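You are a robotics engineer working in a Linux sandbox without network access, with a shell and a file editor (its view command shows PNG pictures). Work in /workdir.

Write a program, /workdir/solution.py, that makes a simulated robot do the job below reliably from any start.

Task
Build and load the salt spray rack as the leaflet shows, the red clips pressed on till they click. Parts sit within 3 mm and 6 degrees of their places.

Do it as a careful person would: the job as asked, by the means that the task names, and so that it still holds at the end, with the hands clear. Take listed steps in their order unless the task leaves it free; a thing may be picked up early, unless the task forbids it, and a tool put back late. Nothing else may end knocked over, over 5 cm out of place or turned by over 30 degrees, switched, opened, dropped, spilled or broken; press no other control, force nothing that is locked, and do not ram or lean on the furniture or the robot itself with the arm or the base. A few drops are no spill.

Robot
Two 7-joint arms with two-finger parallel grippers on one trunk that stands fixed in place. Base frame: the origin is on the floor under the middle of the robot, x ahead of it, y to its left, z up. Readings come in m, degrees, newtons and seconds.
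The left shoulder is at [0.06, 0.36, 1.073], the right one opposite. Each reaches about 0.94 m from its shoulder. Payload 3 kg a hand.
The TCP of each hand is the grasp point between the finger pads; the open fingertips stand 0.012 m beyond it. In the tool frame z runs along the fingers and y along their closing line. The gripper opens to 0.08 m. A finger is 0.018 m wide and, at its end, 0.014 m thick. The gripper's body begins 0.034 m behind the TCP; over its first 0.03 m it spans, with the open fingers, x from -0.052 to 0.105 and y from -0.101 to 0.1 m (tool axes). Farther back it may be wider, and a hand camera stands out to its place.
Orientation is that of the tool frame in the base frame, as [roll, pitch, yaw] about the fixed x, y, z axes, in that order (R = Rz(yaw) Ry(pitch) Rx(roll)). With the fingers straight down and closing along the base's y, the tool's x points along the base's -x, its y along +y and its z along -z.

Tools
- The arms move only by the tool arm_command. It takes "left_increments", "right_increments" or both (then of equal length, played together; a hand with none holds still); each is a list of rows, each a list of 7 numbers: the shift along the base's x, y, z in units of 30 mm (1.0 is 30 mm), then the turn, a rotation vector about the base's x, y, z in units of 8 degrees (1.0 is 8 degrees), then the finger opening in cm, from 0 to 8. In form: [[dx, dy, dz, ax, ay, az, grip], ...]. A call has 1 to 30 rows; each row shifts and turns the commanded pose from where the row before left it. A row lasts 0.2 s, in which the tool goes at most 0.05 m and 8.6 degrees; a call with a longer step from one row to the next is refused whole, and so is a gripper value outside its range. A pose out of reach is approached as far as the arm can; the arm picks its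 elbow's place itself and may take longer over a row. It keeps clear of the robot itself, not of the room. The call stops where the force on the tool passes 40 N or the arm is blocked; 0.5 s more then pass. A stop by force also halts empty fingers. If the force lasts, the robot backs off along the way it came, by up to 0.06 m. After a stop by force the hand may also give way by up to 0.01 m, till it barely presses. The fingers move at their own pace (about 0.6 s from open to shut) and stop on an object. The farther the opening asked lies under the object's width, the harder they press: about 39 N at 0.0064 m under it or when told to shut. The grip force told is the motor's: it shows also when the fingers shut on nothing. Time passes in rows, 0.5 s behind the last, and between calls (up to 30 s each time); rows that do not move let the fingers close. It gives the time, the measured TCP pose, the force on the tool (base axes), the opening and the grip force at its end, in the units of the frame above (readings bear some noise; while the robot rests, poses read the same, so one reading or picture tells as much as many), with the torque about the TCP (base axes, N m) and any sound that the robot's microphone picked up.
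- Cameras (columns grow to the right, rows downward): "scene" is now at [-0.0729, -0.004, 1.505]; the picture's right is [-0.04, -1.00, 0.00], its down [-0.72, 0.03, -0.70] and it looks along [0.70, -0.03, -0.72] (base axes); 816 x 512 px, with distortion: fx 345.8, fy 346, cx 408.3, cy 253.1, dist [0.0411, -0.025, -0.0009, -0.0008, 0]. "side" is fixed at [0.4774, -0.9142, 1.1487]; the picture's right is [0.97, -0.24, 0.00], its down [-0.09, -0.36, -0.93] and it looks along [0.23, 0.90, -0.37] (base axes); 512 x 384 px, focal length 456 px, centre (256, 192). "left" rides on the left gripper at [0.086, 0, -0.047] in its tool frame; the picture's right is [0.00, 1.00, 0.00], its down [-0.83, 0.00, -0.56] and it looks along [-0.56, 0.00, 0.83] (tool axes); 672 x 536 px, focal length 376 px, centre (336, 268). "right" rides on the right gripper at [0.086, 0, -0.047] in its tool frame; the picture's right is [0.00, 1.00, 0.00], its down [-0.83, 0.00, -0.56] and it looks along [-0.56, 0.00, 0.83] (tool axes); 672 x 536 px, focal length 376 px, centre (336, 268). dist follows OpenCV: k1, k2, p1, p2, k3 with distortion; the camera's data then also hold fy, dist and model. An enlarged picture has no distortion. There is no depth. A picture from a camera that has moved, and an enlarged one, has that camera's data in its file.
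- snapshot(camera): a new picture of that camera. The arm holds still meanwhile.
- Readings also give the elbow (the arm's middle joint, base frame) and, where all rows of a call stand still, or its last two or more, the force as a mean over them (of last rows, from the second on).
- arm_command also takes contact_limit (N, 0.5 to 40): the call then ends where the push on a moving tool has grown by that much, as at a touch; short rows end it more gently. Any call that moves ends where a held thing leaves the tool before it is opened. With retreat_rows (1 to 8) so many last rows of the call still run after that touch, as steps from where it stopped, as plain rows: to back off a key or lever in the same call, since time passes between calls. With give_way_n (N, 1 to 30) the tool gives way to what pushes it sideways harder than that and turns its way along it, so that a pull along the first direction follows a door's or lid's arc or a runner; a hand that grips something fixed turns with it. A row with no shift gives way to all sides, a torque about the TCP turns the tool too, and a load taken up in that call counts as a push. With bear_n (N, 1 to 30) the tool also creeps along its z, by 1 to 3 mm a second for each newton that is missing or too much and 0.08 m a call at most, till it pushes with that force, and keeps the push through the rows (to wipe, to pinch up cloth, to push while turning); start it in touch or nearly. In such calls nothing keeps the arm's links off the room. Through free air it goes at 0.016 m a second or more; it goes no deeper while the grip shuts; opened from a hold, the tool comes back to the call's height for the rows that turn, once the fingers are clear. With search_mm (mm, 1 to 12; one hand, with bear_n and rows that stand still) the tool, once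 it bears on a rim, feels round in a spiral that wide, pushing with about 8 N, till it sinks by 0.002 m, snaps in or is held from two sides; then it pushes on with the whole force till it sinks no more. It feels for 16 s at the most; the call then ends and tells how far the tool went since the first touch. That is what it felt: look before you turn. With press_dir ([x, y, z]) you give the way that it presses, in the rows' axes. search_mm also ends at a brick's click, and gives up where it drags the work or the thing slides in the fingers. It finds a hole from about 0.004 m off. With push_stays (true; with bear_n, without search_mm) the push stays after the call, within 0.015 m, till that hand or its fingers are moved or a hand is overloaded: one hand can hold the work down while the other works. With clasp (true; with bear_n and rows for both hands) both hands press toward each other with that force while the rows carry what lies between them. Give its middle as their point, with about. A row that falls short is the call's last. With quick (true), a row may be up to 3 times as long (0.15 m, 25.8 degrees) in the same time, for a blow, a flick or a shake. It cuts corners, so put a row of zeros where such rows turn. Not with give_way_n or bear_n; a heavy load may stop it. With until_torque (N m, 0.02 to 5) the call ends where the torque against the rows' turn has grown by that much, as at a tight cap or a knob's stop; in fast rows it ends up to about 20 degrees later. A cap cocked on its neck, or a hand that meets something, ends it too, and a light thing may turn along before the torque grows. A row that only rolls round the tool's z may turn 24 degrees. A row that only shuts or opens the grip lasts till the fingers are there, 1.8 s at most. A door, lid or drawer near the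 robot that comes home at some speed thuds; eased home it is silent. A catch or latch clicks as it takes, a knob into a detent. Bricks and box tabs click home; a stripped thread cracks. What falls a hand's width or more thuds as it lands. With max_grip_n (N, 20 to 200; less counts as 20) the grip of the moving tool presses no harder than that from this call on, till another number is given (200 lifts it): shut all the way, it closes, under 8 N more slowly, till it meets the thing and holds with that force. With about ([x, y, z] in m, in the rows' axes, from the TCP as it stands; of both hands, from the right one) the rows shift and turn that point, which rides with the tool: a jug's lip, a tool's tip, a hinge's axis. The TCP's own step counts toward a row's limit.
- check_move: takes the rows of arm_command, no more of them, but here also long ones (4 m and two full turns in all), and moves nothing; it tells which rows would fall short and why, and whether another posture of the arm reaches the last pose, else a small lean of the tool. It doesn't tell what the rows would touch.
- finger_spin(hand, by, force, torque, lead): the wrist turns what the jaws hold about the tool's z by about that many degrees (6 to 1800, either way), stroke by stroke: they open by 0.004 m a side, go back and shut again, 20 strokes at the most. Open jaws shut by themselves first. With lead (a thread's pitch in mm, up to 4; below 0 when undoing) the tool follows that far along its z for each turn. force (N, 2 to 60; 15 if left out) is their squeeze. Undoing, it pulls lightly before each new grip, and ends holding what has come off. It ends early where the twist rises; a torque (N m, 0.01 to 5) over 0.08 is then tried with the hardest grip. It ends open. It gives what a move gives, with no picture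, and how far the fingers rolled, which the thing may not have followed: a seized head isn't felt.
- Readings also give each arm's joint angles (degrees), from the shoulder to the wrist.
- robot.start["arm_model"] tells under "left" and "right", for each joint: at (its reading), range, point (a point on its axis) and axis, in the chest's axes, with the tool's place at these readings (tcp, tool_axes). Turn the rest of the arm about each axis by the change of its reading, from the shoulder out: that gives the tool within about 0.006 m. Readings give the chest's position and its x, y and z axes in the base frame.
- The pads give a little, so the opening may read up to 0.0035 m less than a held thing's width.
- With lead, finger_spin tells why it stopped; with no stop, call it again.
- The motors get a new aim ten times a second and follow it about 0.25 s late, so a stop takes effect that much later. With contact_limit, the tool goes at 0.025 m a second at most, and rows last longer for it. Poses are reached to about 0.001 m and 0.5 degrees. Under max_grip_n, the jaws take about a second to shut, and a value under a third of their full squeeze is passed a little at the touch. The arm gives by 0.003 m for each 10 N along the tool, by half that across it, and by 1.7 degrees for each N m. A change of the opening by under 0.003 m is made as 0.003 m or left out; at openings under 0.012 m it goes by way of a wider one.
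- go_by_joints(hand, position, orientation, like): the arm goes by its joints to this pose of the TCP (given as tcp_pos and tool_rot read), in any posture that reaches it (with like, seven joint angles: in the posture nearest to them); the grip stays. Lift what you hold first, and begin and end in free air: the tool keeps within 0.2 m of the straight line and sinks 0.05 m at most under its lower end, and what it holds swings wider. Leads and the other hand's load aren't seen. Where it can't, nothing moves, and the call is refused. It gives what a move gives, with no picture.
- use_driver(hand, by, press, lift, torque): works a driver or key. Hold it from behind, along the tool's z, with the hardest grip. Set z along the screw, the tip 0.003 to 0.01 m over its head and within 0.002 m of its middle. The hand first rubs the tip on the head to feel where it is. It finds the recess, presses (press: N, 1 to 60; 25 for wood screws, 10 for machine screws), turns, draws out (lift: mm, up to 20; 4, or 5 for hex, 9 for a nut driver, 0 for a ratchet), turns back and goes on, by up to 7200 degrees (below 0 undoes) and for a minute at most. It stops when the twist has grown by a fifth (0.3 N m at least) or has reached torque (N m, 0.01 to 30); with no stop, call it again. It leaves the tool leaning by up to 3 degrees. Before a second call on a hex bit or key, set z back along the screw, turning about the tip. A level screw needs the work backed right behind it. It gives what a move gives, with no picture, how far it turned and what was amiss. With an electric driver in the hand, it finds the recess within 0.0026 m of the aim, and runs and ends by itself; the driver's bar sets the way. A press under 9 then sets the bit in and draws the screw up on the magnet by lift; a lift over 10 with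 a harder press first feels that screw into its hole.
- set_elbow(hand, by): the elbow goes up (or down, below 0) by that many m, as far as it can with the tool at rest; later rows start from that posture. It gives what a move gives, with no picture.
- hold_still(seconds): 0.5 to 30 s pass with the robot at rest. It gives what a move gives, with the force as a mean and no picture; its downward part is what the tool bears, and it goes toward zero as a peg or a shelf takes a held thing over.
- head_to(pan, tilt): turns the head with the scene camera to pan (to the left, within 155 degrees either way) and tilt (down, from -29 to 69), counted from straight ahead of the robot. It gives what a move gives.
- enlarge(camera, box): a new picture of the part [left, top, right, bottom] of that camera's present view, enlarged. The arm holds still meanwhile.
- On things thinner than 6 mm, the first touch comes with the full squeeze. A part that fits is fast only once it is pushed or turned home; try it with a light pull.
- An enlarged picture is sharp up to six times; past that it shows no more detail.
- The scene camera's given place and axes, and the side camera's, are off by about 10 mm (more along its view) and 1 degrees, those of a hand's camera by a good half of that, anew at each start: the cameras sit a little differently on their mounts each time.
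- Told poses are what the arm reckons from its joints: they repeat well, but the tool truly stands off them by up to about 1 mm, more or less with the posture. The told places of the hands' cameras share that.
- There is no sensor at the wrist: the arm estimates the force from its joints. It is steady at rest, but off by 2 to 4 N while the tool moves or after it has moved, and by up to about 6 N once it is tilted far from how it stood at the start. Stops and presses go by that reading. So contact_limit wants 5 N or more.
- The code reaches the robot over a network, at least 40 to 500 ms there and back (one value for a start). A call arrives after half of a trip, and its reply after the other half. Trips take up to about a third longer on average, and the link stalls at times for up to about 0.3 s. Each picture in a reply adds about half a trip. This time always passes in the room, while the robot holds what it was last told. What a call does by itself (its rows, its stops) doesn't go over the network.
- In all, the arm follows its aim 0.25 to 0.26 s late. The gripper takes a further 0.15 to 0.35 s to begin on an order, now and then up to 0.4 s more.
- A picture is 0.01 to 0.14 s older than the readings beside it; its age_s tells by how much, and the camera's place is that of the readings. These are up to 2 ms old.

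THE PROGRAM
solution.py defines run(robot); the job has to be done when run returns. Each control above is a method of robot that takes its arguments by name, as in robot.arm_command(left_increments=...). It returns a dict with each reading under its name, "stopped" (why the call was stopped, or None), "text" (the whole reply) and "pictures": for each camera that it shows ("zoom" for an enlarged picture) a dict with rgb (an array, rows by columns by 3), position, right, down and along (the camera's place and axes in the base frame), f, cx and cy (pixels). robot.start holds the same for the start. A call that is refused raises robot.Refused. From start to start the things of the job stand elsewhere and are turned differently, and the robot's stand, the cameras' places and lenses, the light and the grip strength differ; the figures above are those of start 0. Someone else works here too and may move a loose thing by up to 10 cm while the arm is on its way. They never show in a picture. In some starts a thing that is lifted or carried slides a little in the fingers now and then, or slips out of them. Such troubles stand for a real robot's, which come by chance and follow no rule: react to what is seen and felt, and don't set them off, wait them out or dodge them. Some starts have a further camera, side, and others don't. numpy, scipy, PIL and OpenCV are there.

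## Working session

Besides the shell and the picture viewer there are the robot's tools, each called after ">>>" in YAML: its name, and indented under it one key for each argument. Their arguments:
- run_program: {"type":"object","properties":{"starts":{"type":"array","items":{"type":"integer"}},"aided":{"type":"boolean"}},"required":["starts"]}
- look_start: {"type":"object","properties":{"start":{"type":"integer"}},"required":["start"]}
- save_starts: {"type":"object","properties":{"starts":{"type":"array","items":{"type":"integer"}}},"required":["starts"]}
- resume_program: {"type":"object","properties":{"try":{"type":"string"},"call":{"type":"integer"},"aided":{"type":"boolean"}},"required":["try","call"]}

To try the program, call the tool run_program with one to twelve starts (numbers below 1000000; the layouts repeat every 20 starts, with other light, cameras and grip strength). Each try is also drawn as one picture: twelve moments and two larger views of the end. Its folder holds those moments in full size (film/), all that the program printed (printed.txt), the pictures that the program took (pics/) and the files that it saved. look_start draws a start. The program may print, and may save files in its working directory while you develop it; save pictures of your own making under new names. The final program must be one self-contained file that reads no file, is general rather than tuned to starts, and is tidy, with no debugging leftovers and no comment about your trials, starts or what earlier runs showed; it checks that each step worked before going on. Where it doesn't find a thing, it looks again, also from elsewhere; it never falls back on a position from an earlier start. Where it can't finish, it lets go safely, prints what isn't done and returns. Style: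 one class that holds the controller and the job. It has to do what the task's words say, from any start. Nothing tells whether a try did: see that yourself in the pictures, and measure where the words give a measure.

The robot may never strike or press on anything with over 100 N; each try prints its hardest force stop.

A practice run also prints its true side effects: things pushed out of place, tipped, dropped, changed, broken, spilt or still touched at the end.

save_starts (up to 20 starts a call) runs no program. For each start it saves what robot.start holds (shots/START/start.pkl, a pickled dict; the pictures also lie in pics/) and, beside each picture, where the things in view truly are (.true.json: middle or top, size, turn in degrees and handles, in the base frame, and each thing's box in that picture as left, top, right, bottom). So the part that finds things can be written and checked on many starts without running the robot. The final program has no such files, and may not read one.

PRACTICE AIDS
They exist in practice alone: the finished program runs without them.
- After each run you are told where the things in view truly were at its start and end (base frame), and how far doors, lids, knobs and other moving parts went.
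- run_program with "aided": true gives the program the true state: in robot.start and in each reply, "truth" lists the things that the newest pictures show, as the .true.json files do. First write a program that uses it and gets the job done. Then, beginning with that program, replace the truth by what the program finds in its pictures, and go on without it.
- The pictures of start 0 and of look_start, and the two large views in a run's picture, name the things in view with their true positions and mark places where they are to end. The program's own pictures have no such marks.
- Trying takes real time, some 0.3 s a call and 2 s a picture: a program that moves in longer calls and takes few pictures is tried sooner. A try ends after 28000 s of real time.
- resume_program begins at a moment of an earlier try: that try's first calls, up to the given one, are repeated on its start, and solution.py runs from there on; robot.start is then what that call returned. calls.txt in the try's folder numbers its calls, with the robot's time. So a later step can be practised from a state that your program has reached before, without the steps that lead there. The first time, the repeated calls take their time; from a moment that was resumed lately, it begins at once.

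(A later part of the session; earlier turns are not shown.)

```bash
cd /workdir && wc -l src/*.py dev/*.py && cat src/a_geom.py src/b_shapes.py
```

```text
   180 src/a_geom.py
    97 src/b_shapes.py
   181 src/c_vision.py
    64 src/d_arm.py
    64 src/e_relief.py
   136 src/f_search.py
    94 src/g_kinds.py
   138 src/h_plan.py
   291 src/k_robot.py
    20 dev/ba.py
     4 dev/build.py
    14 dev/ld.py
    39 dev/lib0.py
     9 dev/m1.py
    21 dev/m2.py
    19 dev/m3.py
    25 dev/m4.py
    10 dev/m5.py
    12 dev/mont.py
    53 dev/off.py
    93 dev/stage1.py
    16 dev/t1.py
     9 dev/t10.py
    39 dev/t11.py
    11 dev/t12.py
    21 dev/t13.py
    27 dev/t14.py
    11 dev/t15.py
    43 dev/t16.py
    24 dev/t17.py
    13 dev/t18.py
    16 dev/t2.py
    16 dev/t3.py
    28 dev/t4.py
    42 dev/t5.py
     6 dev/t6.py
    11 dev/t7.py
    21 dev/t8.py
    19 dev/t9.py
    16 dev/tail_survey.py
    57 dev/util.py
     6 dev/v1.py
  2016 total
"""Builds and loads the salt spray rack as its leaflet shows.

Every part is known by its shape. The hand cameras find each part and measure its pose by fitting
the shape's edges to the pictures. A planner picks the hand and the grip that can take the part
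from where it lies to its place; where no single grip can, it puts the part down in between.
"""
from itertools import chain, islice, product
from types import SimpleNamespace as Record

import cv2
import numpy as np
from scipy import ndimage
from scipy.optimize import linear_sum_assignment
from scipy.spatial import ConvexHull
from scipy.spatial.transform import Rotation

MM = 0.001
DEG = np.pi / 180
X, Y, Z = np.eye(3)
HANDS = ("left", "right")


# ---------------------------------------------------------------------------------------------
# Poses: 4 x 4 matrices, single or stacked
# ---------------------------------------------------------------------------------------------

def pose(at=(0, 0, 0), axes=np.eye(3)):
    at, axes = np.asarray(at, float), np.asarray(axes, float)
    out = np.zeros(np.broadcast_shapes(at.shape[:-1], axes.shape[:-2]) + (4, 4))
    out[..., :3, :3], out[..., :3, 3], out[..., 3, 3] = axes, at, 1
    return out


def turn(axis, degrees):
    """The pose turned about an axis through the origin."""
    return pose(axes=Rotation.from_rotvec(np.multiply.outer(degrees, axis) * DEG).as_matrix())


def inverse(a):
    back = np.swapaxes(a[..., :3, :3], -1, -2)
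    return pose(-(back @ a[..., :3, 3:])[..., 0], back)


def carry(a, points):
    """Points of a pose's own frame, in the outer frame."""
    points = np.asarray(points, float)
    shift = a[..., :3, 3] if points.ndim == 1 else a[..., None, :3, 3]
    return points @ np.swapaxes(a[..., :3, :3], -1, -2) + shift


def nudged(a, step):
    """A pose shifted by step[:3] and turned about its origin by step[3:], in the outer axes."""
    return pose(a[:3, 3] + step[:3], Rotation.from_rotvec(step[3:]).as_matrix() @ a[:3, :3])


def between(a, b):
    """The step that nudges pose a into pose b."""
    spin = Rotation.from_matrix(b[..., :3, :3] @ np.swapaxes(a[..., :3, :3], -1, -2)).as_rotvec()
    return np.concatenate([b[..., :3, 3] - a[..., :3, 3], spin], -1)


def norm(v):
    return np.linalg.norm(v, axis=-1)


def unit(v):
    return v / np.maximum(norm(v), 1e-12)[..., None]


# ---------------------------------------------------------------------------------------------
# Shapes: unions of convex pieces, given in mm
# ---------------------------------------------------------------------------------------------

def box(x, y, z):
    """Corners of a box; each side is a (low, high) pair, or one size about zero."""
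    sides = [(-s / 2, s / 2) if np.isscalar(s) else s for s in (x, y, z)]
    return np.array(list(product(*sides)), float)


def lathe(profile, sides=32, at=(0, 0)):
    """Corners of a body turned about z from (radius, z) pairs."""
    a = (np.arange(sides) + 0.0) * 2 * np.pi / sides
    return np.array([(at[0] + r * c, at[1] + r * s, z) for r, z in profile
                     for c, s in zip(np.cos(a), np.sin(a))])


def outline(corners, facing):
    """A closed line drawn on a face: the rim of a hole or of a label."""
    corners = np.asarray(corners, float) * MM
    return [(a, b, facing, facing) for a, b in zip(corners, np.roll(corners, -1, 0))]


def convex_piece(corners):
    points = np.asarray(corners, float) * MM
    hull = ConvexHull(points)
    edges = []
    for i, face in enumerate(hull.simplices):
        for k, j in enumerate(hull.neighbors[i]):
            n1, n2 = hull.equations[i, :3], hull.equations[j, :3]
            if i < j and n1 @ n2 < 0.9999:
                edges.append((*points[np.delete(face, k)], n1, n2))
    planes = np.unique(hull.equations.round(7), axis=0)
    return Record(normals=planes[:, :3], offsets=planes[:, 3], edges=edges, faces=points[hull.simplices],
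                  low=points.min(0), high=points.max(0))


def depth_outside(pieces, points, reach):
    """How far points lie outside some convex pieces (below zero: inside), up to reach."""
    out = np.full(len(points), reach)
    for piece in pieces:
        near = np.flatnonzero(((points > piece.low - reach) & (points < piece.high + reach)).all(1))
        out[near] = np.minimum(out[near], (points[near] @ piece.normals.T + piece.offsets).max(1))
    return out


def edge_points(lines, pieces, step):
    """Points along those lines that are not buried in some pieces, with the faces beside them."""
    rows = []
    for a, b, n1, n2 in lines:
        count = max(1, round(norm(b - a) / (step * MM)))
        rows += [(a + (b - a) * (i + 0.5) / count, unit(b - a), n1, n2) for i in range(count)]
    at, along, n1, n2 = np.array(rows).transpose(1, 0, 2)
    bend = (n1 * n2).sum(1)
    across = unit(n1 - bend[:, None] * n2), unit(n2 - bend[:, None] * n1)
    probes = n1 - across[1], n2 - across[0], n1 + across[1], n2 + across[0]
    bare = np.all([depth_outside(pieces, at + 0.1 * MM * p, MM) > 0 for p in probes], 0)
    return Record(at=at[bare], along=along[bare], n1=n1[bare], n2=n2[bare],
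                  sharp=((bend < 0.85) | (bend > 0.99995))[bare])


def shape(solids, lines=(), step=2):
    """A shape with its convex pieces, points along its edges and points on its skin."""
    pieces = [convex_piece(s) for s in solids]
    edges = edge_points([e for p in pieces for e in p.edges] + list(lines), pieces, step)
    faces = np.concatenate([p.faces for p in pieces])
    area = norm(np.cross(faces[:, 1] - faces[:, 0], faces[:, 2] - faces[:, 0])) / 2
    random = np.random.default_rng(0)
    chosen = random.choice(len(faces), 600, p=area / area.sum())
    skin = np.einsum("nk,nkd->nd", random.dirichlet((1, 1, 1), len(chosen)), faces[chosen])
    skin = skin[depth_outside(pieces, skin, MM) > -0.01 * MM]
    corners = np.concatenate(solids) * MM
    return Record(pieces=pieces, edges=edges, skin=skin, corners=corners[ConvexHull(corners).vertices],
                  low=corners.min(0), high=corners.max(0), step=step * MM)


def lowest(form, where):
    return carry(where, form.corners)[..., 2].min(-1)


def gaps(points, things, reach):
    """How far each point stays from the nearest of some things, up to reach."""
    flat = points.reshape(-1, 3)
    out = np.full(len(flat), reach)
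    for thing in things:
        ends = carry(thing.pose, thing.shape.corners)
        near = np.flatnonzero(((flat > ends.min(0) - reach) & (flat < ends.max(0) + reach)).all(1))
        if len(near):
            local = carry(inverse(thing.pose), flat[near])
            out[near] = np.minimum(out[near], depth_outside(thing.shape.pieces, local, reach))
    return out.reshape(points.shape[:-1])


def hidden(points, eye, things, grow):
    """Which points have one of the things, grown a little, between them and the eye."""
    out = np.zeros(len(points), bool)
    for thing in things:
        back = inverse(thing.pose)
        local, origin = carry(back, points), carry(back, eye)
        rays = unit(local - origin)
        for piece in thing.shape.pieces:
            middle = (piece.low + piece.high) / 2 - origin
            radius = norm(piece.high - piece.low) / 2 + 2 * abs(grow)
            near = np.flatnonzero(~out & (middle @ middle - (rays @ middle) ** 2 < radius ** 2))
            if len(near):
                a = local[near] @ piece.normals.T + piece.offsets - grow
                b = piece.normals @ origin + piece.offsets - grow
                t = a / np.where(a == b, 1e-12, a - b)
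                enter, leave = np.where(a >= b, t, 0).max(1), np.where(a < b, t, 1).min(1)
                out[near] = enter < leave
    return out


# ---------------------------------------------------------------------------------------------
# The things of the job. Each part's origin is its lowest point on its axis when it is in place.
# ---------------------------------------------------------------------------------------------

def socket(length, width, depth, wall, lead, where):
    """The four walls of a slot that runs along x; their tops slope down to both sides."""
    section = [(0, -4), (0, depth), (lead, depth + lead), (wall - lead, depth + lead), (wall, depth), (wall, -4)]
    walls = []
    for s in (-1, 1):
        walls.append([(e * (length / 2 + wall), s * (width / 2 + d), z) for d, z in section for e in (-1, 1)])
        walls.append([(s * (length / 2 + d), e * (width / 2 + lead), z) for d, z in section for e in (-1, 1)])
    return [carry(where, np.array(w) * MM) / MM for w in walls]


def flat_rectangle(x, y, z):
    return [(x[0], y[0], z), (x[1], y[0], z), (x[1], y[1], z), (x[0], y[1], z)]


def at_mm(x, y, z):
    return pose(np.array([x, y, z]) * MM)


PLATE = 14
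CHEEK_SEATS = [at_mm(28, y, PLATE) for y in (85, -85)]
PANEL_SEAT = at_mm(-70, -55, PLATE) @ turn(Y, 20)
COLLECTOR_SEAT = at_mm(-60, 70, PLATE)
NOTCH, HOLE_PITCH = 26, 50

BASE = shape([box(180, 230, (0, PLATE)), lathe([(20.5, PLATE), (20.5, PLATE + 15)], at=(-60, 70))]
             + [w for seat in CHEEK_SEATS for w in socket(90.8, 8.8, 15, 7.2, 2, seat)]
             + socket(50.8, 2.6, 19, 4.6, 1.3, PANEL_SEAT @ turn(Z, 90)),
             outline(lathe([(16.5, PLATE + 15)], at=(-60, 70)), Z)
             + [line for y in (-50, 0, 50)
                for line in outline(flat_rectangle((-32, -20), (y - 20, y + 20), PLATE + 1), Z)], step=4)

FRAME_BOARD = shape([box(260, 220, (0, 8))]
                    + [box((-117, -13), (y - 11, y + 11), (8, 21)) for y in (20, 85)]
                    + [box((x - 5, x + 5), (-100, -30), (8, 22)) for x in (-100, -40)]
                    + [box((22, 126), (y - 5, y + 5), (8, 18)) for y in (-55, 55)], step=4)

HOLDERS = [(x, y) for x in (-95, -35) for y in (-70, 0, 70)] + [(90, 0)]
SPECIMEN_BOARD = shape([box(260, 220, (0, 8)), box((28, 42), (-100, -36), (8, 24))]
                       + [lathe([(14, 8), (14, 32)], 20, at) for at in HOLDERS],
                       [line for at in HOLDERS for line in outline(lathe([(6.2, 32)], 12, at), Z)], step=4)


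def upright_slab(section, thickness):
    return np.array([(x, y, z) for x, z in section for y in (-thickness / 2, thickness / 2)])


CHEEK = shape([box(90, 8, (0, 63)),
               upright_slab([(-17.5, 0), (17.5, 0), (17.5, 73), (15.5, 75), (-15.5, 75), (-17.5, 73)], 8)]
              + [upright_slab([(34.5 * s, 0), (45 * s, 0), (45 * s, 75), (36.5 * s, 75), (34.5 * s, 73)], 8)
                 for s in (-1, 1)])

BAR = shape([box(26, 160, (0, 12)), box(16, 200, (0, 12)), box(26, (90, 100), (0, 12)), box(26, (-100, -90), (0, 12))],
            [line for y in (-HOLE_PITCH, 0, HOLE_PITCH) for z, facing in ((12, Z), (0, -Z))
             for line in outline(lathe([(6.7, z)], 18, (0, y)), facing)])

CLIP = shape([box(85.6, 15.6, (9.2, 19.8)), box(22, (4.3, 7.8), (0, 10)), box(22, (-7.8, -4.3), (0, 10))], step=1.5)

BOLT = shape([lathe([(4.8, 0), (5.9, 1.5), (5.9, 46)], 24), lathe([(10.39, 45), (10.39, 51.6), (9.4, 52.5)], 6)],
             step=1.5)

PANEL = shape([box(2, 50, (0, 70))])

COLLECTOR = shape([lathe([(16, 0), (16, 60)])], outline(lathe([(12.4, 60)]), Z))

FUNNEL = shape([lathe([(5, 0), (5, 26)], 24), lathe([(5, 25), (28, 53), (28, 63)])], outline(lathe([(26.5, 63)]), Z))

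LEAFLET = shape([carry(turn(Y, 30), box((0, 4), 420, (3, 302))), box((0, 195), 420, (0, 3))], step=10)
TUB = shape([box(300, y, (0, 76)) for y in ((104, 108), (-108, -104))]
            + [box(x, 216, (0, 76)) for x in ((146, 150), (-150, -146))]
            + [lathe([(90, 70), (40, 140)], 16)], step=10)
RAG = shape([lathe([(85, 0), (75, 35), (40, 65)], 16)], step=10)

# The gripper in its tool frame. A finger is given for a shut gripper, on the side of +y.
FINGER = shape([box(18, (0, 14.5), (-6, 12)),
                np.r_[box(18, (8, 16), (-6, -6)), box(21, (11, 27), (-36, -21))]], step=4)
PALM = shape([box(43, 205, (-105, -34)), box((-52, -20), 36, (-84, -42)), box((72, 112), 32, (-86, -45)),
              np.r_[box((20, 20), 12, (-98, -84)), box((80, 80), 12, (-78, -64))],
              lathe([(46, -295), (46, -100)], 12), box(110, 175, (-148, -105))], step=10)
CAMERA = at_mm(85.8, 0, -47.5) @ turn(Y, -34.2) @ turn(Z, 90)
DOWN = turn(Y, 180)

# Edges of the wide open fingers' pads, which a hand's camera sees in every picture.
PAD_LINES = [((8.7, 0, -5), (8.7, 0, -0.5)), ((8.7, 1, -6), (8.7, 8.4, -6)), ((8.7, 9.4, -5), (8.7, 9.4, 7)),
             ((7.7, 1.5, 10), (7.7, 12, 10)), ((-8.7, 1, -6), (-8.7, 7.5, -6)), ((8.7, 14.5, -5), (8.7, 14.5, 7)),
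             ((-8.7, 0, -5), (-8.7, 0, -0.5)), ((7.7, 8.5, -6), (-7.7, 8.5, -6))]
OPEN_PADS = Record(pieces=[], edges=edge_points(
    [(*(np.add(ends, 40 * Y) * (1, side, 1) * MM), X, X) for ends in PAD_LINES for side in (-1, 1)], [], 1))


def finger_poses(opening):
    return [turn(Z, a) @ pose(Y * opening / 2) for a in (0, 180)]
```

```bash
cd /workdir && cat src/c_vision.py src/d_arm.py src/e_relief.py
```

```text
# ---------------------------------------------------------------------------------------------
# Pictures: fitting the edges of a shape
# ---------------------------------------------------------------------------------------------

def make_view(picture, lens):
    """A picture with its camera's pose and the strength of its edges in every direction."""
    axes = np.array([picture["right"], picture["down"], picture["along"]]).T
    told = pose(picture["position"], Rotation.from_matrix(axes).as_matrix())
    rgb = cv2.GaussianBlur(picture["rgb"].astype(np.float32), (0, 0), 1.0)
    light = np.log(rgb + 40)
    gx, gy = (cv2.Sobel(light, cv2.CV_32F, *d, scale=1 / 8) for d in ((1, 0), (0, 1)))
    slant = np.dstack([(gx * gx - gy * gy).sum(2), 2 * (gx * gy).sum(2)])
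    noise = np.sqrt(np.percentile(norm(slant[::3, ::3]), 40))
    return Record(rgb=rgb, slant=slant, faint=max(0.008, 3 * noise), fingers=[],
                  told=told, lens=lens, sway=Record(pose=np.eye(4)), camera=told @ lens.pose, f=picture["f"],
                  centre=np.array([picture["cx"], picture["cy"]]) - 0.5, size=np.array(rgb.shape[1::-1]))


def project(view, points):
    """Pixels and depths of points."""
    local = (points - view.camera[:3, 3]) @ view.camera[:3, :3]
    depth = np.maximum(local[..., 2], 0.01)
    return local[..., :2] / depth[..., None] * view.f + view.centre, depth


def in_frame(view, pixels, border=3):
    return ((pixels > border) & (pixels < view.size - 1 - border)).all(-1)


def sample(image, pixels):
    """Values of an image at a two-dimensional array of pixels; zero outside."""
    return cv2.remap(image, pixels.astype(np.float32), None, cv2.INTER_LINEAR)


def pick(image, pixels):
    """Values of an image at any array of pixels; zero outside."""
    flat = pixels.reshape(-1, 2)
    values = sample(image, np.resize(flat, (len(flat) // 2000 + 1, 2000, 2)))
    return values.reshape(-1, *image.shape[2:])[:len(flat)].reshape(pixels.shape[:-1] + image.shape[2:])


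def seen_edges(view, form, where, others=()):
    """The points on the edges of a shape that a view shows, with their normals in the picture."""
    edges, eye = form.edges, view.camera[:3, 3]
    sight = unit(carry(inverse(where), eye) - edges.at)
    c1, c2 = (sight * edges.n1).sum(1), (sight * edges.n2).sum(1)
    rim = c1 * c2 < 0
    keep = np.flatnonzero((rim | edges.sharp & (np.maximum(c1, c2) > 0.15))
                          & (np.abs((sight * edges.along).sum(1)) < 0.95))
    points = carry(where, edges.at[keep])
    show = in_frame(view, project(view, points)[0])
    show &= ~hidden(points, eye, [Record(shape=form, pose=where)], -0.03 * MM)
    show &= ~hidden(points, eye, others, 0.3 * MM) & ~hidden(points, eye, view.fingers, 1.2 * MM)
    keep, points = keep[show], points[show]
    pixels, depth = project(view, points)
    along = unit(project(view, points + 0.1 * MM * edges.along[keep] @ where[:3, :3].T)[0] - pixels)
    return Record(at=edges.at[keep], pixels=pixels, normal=along[:, ::-1] * (1, -1),
                  scale=view.f / depth, rim=rim[keep])


def find_edges(view, seen, reach):
    """For each point, the strongest edges across it within reach: offsets in pixels, and trust."""
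    span = int(np.clip(reach * seen.scale.mean(), 4, 90))
    steps = np.arange(-span, span + 1)
    nx, ny = seen.normal.T[:, :, None]
    line = seen.pixels[:, None] + steps[:, None] * seen.normal[:, None]
    side = (seen.normal[:, ::-1] * (1, -1))[:, None]
    slant = np.mean([sample(view.slant, line + k * side) for k in (-2, 0, 2)], 0)
    power = np.sqrt(np.maximum(slant[..., 0] * (nx * nx - ny * ny) + slant[..., 1] * 2 * nx * ny, 0))
    before, here, after = power[:, :-2], power[:, 1:-1], power[:, 2:]
    peaks = np.where((here >= before) & (here > after) & (here > view.faint), here, 0)
    best = np.argsort(-peaks, 1)[:, :5]
    before, here, after, peaks = (np.take_along_axis(a, best, 1) for a in (before, here, after, peaks))
    offsets = steps[1:-1][best] + (after - before) / np.maximum(4 * here - 2 * before - 2 * after, 1e-9)
    return np.where(peaks > 0, offsets, 1e3), peaks / (peaks + 4 * view.faint)


def edge_terms(view, seen, found, where, blur):
    """Residuals of a shape's edge points, their weights, and how they follow a shift of the points."""
    offsets, trust = found
    points = carry(where, seen.at)
    pixels, depth = project(view, points)
    misses = offsets - ((pixels - seen.pixels) * seen.normal).sum(1)[:, None]
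    sigma = np.maximum(blur * seen.scale, 0.8)
    votes = trust * np.exp(-0.5 * (misses / sigma[:, None]) ** 2)
    best = votes.argmax(1)[:, None]
    miss, vote = (np.take_along_axis(a, best, 1)[:, 0] for a in (misses, votes))
    pull = np.c_[seen.normal * view.f, -((pixels - view.centre) * seen.normal).sum(1)] / depth[:, None]
    return points, miss, vote / (votes.sum(1) + 0.15) / sigma ** 2, pull @ view.camera[:3, :3].T


def fit(views, form, start, reach, others=(), slack=None):
    """The pose near start at which a shape's edges best meet those of the views.

    slack holds the expected errors of start, as a shift and a turn in start's own axes. Returns
    the pose and the share of the visible edges that the pictures confirm."""
    slack = np.repeat([2 * reach, 0.3], 3) if slack is None else np.asarray(slack)
    hold = np.kron(np.eye(2), start[:3, :3].T) / slack[:, None]
    where = start
    while True:
        looks = [(v, seen_edges(v, form, where, others)) for v in views]
        looks = [(v, s, find_edges(v, s, reach)) for v, s in looks if len(s.at) > 5]
        if not looks:
            return start, 0.0
        for blur in reach * np.array([0.6, 0.5, 0.4, 0.3, 0.25]):
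            matrix, vector = hold.T @ hold, hold.T @ hold @ between(where, start)
            for view, seen, found in looks:
                points, miss, weight, pull = edge_terms(view, seen, found, where, blur)
                slope = np.c_[pull, np.cross(points - where[:3, 3], pull)]
                weight = weight * min(1, 40 / len(weight))
                matrix += slope.T @ (slope * weight[:, None])
                vector += slope.T @ (miss * weight)
            where = nudged(where, np.linalg.solve(matrix, vector))
        if reach < 1.5 * MM:
            return where, support(views, form, where, others)
        reach *= 0.55


def support(views, form, where, others=()):
    """The share of a shape's visible edges that have an edge of the picture right beside them."""
    hits, count = 0, 0
    for view in views:
        seen = seen_edges(view, form, where, others)
        if len(seen.at) > 5:
            offsets, _ = find_edges(view, seen, 1.5 * MM)
            weight = np.where(seen.rim, 1, 0.4)
            hits += weight @ (np.abs(offsets).min(1) < np.maximum(0.7 * MM * seen.scale, 1.2))
            count += weight.sum()
    return hits / (count + 10)


def adjust(views, things, reaches, pad_views=()):
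    """Moves some level things, the cameras on their mounts and each single view a little,
    till the things' edges meet those of the views and the pads' edges those of the pad views."""
    pads = Record(shape=OPEN_PADS, pose=np.eye(4))
    pairs = [(v, t, [o for o in things if o is not t]) for v, t in product(views, things)
             if norm(v.told[:3, 3] - t.pose[:3, 3]) < 0.6] + [(v, pads, []) for v in pad_views]
    unknowns = {id(t): (t, t.pose, (0.05, 0.05, 0.01, 1e-4, 1e-4, 0.3)) for t in things}
    for view in views:
        unknowns[id(view.lens)] = view.lens, np.eye(4), np.repeat([6 * MM, 0.7 * DEG], 3)
        unknowns[id(view.sway)] = view.sway, np.eye(4), np.repeat([0.6 * MM, 0.1 * DEG], 3)
    slots = {key: 6 * i + np.arange(6) for i, key in enumerate(unknowns)}
    hold = np.concatenate([slack for _, _, slack in unknowns.values()]) ** -2
    for reach in np.array(reaches) * MM:
        looks = [(v, t, seen_edges(v, t.shape, t.pose, others)) for v, t, others in pairs]
        looks = [(v, t, s, find_edges(v, s, reach)) for v, t, s in looks if len(s.at) > 5]
        for blur in reach * np.array([0.6, 0.45, 0.35, 0.25]):
            matrix = np.diag(hold)
            vector = hold * np.concatenate([between(u.pose, start) for u, start, _ in unknowns.values()])
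            for view, thing, seen, found in looks:
                points, miss, weight, pull = edge_terms(view, seen, found, thing.pose, blur / (4 if thing is pads else 1))
                by_thing = np.c_[pull, np.cross(points - thing.pose[:3, 3], pull)]
                by_camera = -np.c_[pull @ view.told[:3, :3], np.cross(points - view.camera[:3, 3], pull) @ view.told[:3, :3]]
                moved = [(u, s) for u, s in ((thing, by_thing), (view.lens, by_camera), (view.sway, by_camera)) if id(u) in slots]
                columns, slope = np.concatenate([slots[id(u)] for u, _ in moved]), np.hstack([s for _, s in moved])
                weight = weight * min(1, 40 / len(weight))
                matrix[np.ix_(columns, columns)] += slope.T @ (slope * weight[:, None])
                vector[columns] += slope.T @ (miss * weight)
            for (unknown, _, _), step in zip(unknowns.values(), np.linalg.solve(matrix, vector).reshape(-1, 6)):
                unknown.pose = nudged(unknown.pose, step)
            for view in [*views, *pad_views]:
                view.camera = view.told @ view.lens.pose @ view.sway.pose


def pad_view(views):
    """What one camera's views with the fingers wide open have in common, in the tool's frame.
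    Shifts the camera on its mount to where the pads fit it best."""
    lens = views[0].lens
    view = Record(**{**vars(views[0]), "slant": np.median([v.slant for v in views], 0), "fingers": [],
                     "told": CAMERA, "camera": CAMERA @ lens.pose, "sway": Record(pose=np.eye(4))})
    seen = seen_edges(view, OPEN_PADS, np.eye(4))
    shifts = np.mgrid[-5:5:0.4, -3:3:0.3, -6:6:0.4].reshape(3, -1).T * MM
    nx, ny = seen.normal[::2].T
    slant = pick(view.slant, project(view, seen.at[::2] - shifts[:, None])[0])
    power = np.sqrt(np.maximum(slant[..., 0] * (nx * nx - ny * ny) + slant[..., 1] * 2 * nx * ny, 0))
    lens.pose = pose(shifts[(power / (power + 0.05)).mean(1).argmax()] @ CAMERA[:3, :3]) @ lens.pose
    for each in [view, *views]:
        each.camera = each.told @ lens.pose @ each.sway.pose
    return view


# ---------------------------------------------------------------------------------------------
# The arms' joints
# ---------------------------------------------------------------------------------------------

def make_arm(model, chest):
    axes = unit(np.array(model["axis"]) @ chest[:3, :3].T)
    tool = chest @ pose(model["tcp"], Rotation.from_matrix(np.array(model["tool_axes"]).T).as_matrix())
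    low, high = np.array(model["range"]).T * DEG
    return Record(axes=axes, points=carry(chest, model["point"]), tool=tool, low=low, high=high,
                  at=np.array(model["at"]) * DEG, twist_sign=-np.sign(axes[6] @ tool[:3, 2]))


def forward(arm, joints):
    """Tool poses, and the points and axes of the joints, for a stack of joint angles."""
    spin, shift = np.tile(np.eye(3), (len(joints), 1, 1)), np.zeros((len(joints), 3))
    points, axes = [], []
    for axis, point, angle in zip(arm.axes, arm.points, (joints - arm.at).T[:, :, None, None]):
        points.append(spin @ point + shift)
        axes.append(spin @ axis)
        k = np.cross(np.eye(3), axis)
        spin = spin @ (np.eye(3) + np.sin(angle) * k + (1 - np.cos(angle)) * (k @ k))
        shift = points[-1] - spin @ point
    return pose(shift, spin) @ arm.tool, np.stack(points, 1), np.stack(axes, 1)


def solve_arm(arm, tools):
    """Joint angles with the elbow up for a stack of tool poses, and how strained each posture is
    (infinite where the pose is out of reach)."""
    easy = np.array([0, 25, 0, 100, 0, 55, 0]) * DEG
    care = np.array([0, 0, 0.5, 0, 0.15, 0, 0])
    middle = (arm.low[6] + arm.high[6]) / 2
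    joints = np.tile(easy, (len(tools), 1))
    joints[:, 6] = arm.twist_sign * lean_and_twist(tools)[1]
    low = np.r_[arm.low[:3], 27 * DEG, arm.low[4:6], -99]
    high = np.r_[arm.high[:6], 99]
    for i in range(16):
        now, points, axes = forward(arm, joints)
        error = between(now, tools) * [1, 1, 1, 0.3, 0.3, 0.3]
        slope = np.concatenate([np.cross(axes, now[:, None, :3, 3] - points), 0.3 * axes], 2)
        drift = care * (easy - joints) * (i < 11)
        square = np.swapaxes(slope, 1, 2) @ slope + np.eye(6) * (0.002 if i < 5 else 0.0001)
        rest = error - np.einsum("nj,njk->nk", drift, slope)
        step = drift + (slope @ np.linalg.solve(square, rest[..., None]))[..., 0]
        joints = np.clip(joints + step / np.maximum(1, np.abs(step).max(1) / 0.5)[:, None], low, high)
    joints[:, 6] = (joints[:, 6] - middle + np.pi) % (2 * np.pi) + middle - np.pi
    room = np.minimum(joints - arm.low, arm.high - joints) / DEG
    elbow, wrist = joints[:, 3] / DEG, joints[:, 5] / DEG
    strain = (np.maximum(0, 30 - room.min(1)) / 15) ** 2 + (np.maximum(0, 60 - elbow) / 15) ** 2 \
        + (np.maximum(0, wrist - 110) / 20) ** 2 + (joints[:, 2] / DEG / 40) ** 2 + (joints[:, 4] / DEG / 70) ** 2
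    return joints, np.where((norm(error) < MM) & (room.min(1) > 6) & (elbow > 33) & (wrist < 150), strain, np.inf)


def lean_and_twist(tools):
    """A tool's orientation as a turn about the vertical, followed by a lean from straight down."""
    fingers = tools[..., :3, 2]
    lean = unit(np.cross(-Z, fingers)) * np.arccos(np.clip(-fingers[..., 2:], -1, 1))
    level = Rotation.from_rotvec(-lean).as_matrix() @ tools[..., :3, :3]
    return lean, np.arctan2(-level[..., 1, 0], -level[..., 0, 0])


def tool_pose(at, lean, twist):
    return pose(at, Rotation.from_rotvec(lean).as_matrix()) @ turn(Z, twist / DEG) @ DOWN


# ---------------------------------------------------------------------------------------------
# Room to move: the bench as a map of heights, in cells of 1 mm
# ---------------------------------------------------------------------------------------------

MAP_CORNER, MAP_SIZE = np.array([0.3, -0.8]), np.array([1000, 1600])


def height_map(things, bench):
    heights = np.full(MAP_SIZE, bench, np.float32)
    for thing in things:
        for piece in thing.shape.pieces:
            ends = (carry(thing.pose, piece.faces.reshape(-1, 3))[:, :2] - MAP_CORNER) / MM
            low, high = np.clip([ends.min(0), ends.max(0) + 2], 0, MAP_SIZE).astype(int)
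            x, y = np.ix_(*(MAP_CORNER[k] + np.arange(low[k], high[k]) * MM for k in (0, 1)))
            normals = piece.normals @ thing.pose[:3, :3].T
            top, bottom = np.inf, -np.inf
            for (a, b, c), offset in zip(normals, piece.offsets - normals @ thing.pose[:3, 3]):
                z = -(a * x + b * y + offset) / (c if abs(c) > 1e-6 else 1e-6)
                top, bottom = (np.minimum(top, z), bottom) if c >= -1e-6 else (top, np.maximum(bottom, z))
            patch = heights[low[0]:high[0], low[1]:high[1]]
            np.maximum(patch, np.where(top >= bottom, top, bench), out=patch, casting="unsafe")
    return heights


def widened(heights, mm):
    """The map with everything on it grown sideways."""
    corner = round(mm * 0.29)
    square, diamond = 2 * (mm - 2 * corner) + 1, cv2.getStructuringElement(cv2.MORPH_CROSS, (3, 3))
    heights = cv2.dilate(heights, np.ones((square, square), np.uint8))
    return cv2.dilate(heights, diamond, iterations=2 * corner) if corner else heights


def ground(heights, points):
    cells = np.clip(np.rint((points[..., :2] - MAP_CORNER) / MM).astype(int), 0, MAP_SIZE - 1)
    return heights[cells[..., 0], cells[..., 1]]


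def headroom(heights, points):
    """How far each set of points could sink before it meets something."""
    return (points[..., 2] - ground(heights, points)).min(-1)


def sparse(points, spacing):
    """One of the points from each cube of a grid."""
    return points[np.unique(np.rint(points / spacing), axis=0, return_index=True)[1]]


FINGER_POINTS = np.r_[box(18, (0, 14.5), (12, -6)) * MM, sparse(FINGER.edges.at, 6 * MM)]
PALM_POINTS = np.r_[PALM.corners, sparse(np.r_[PALM.edges.at, PALM.skin], 22 * MM)]
JOINT_POINTS = lathe([(60, 0), (48, -36), (25, -55)], 10) * MM


def finger_points(openings):
    points = FINGER_POINTS + np.multiply.outer(openings, Y / 2)[..., None, :]
    return np.concatenate([points, points * (1, -1, 1)], -2)


def wrist_points(arm, joints):
    """Points on the underside of the wrist and of the forearm next to it."""
    points = forward(arm, joints)[1]
    middles = np.stack([points[:, 5], 0.75 * points[:, 5] + 0.25 * points[:, 3]], 1)
    return (middles[:, :, None] + JOINT_POINTS).reshape(len(joints), 2 * len(JOINT_POINTS), 3)
```

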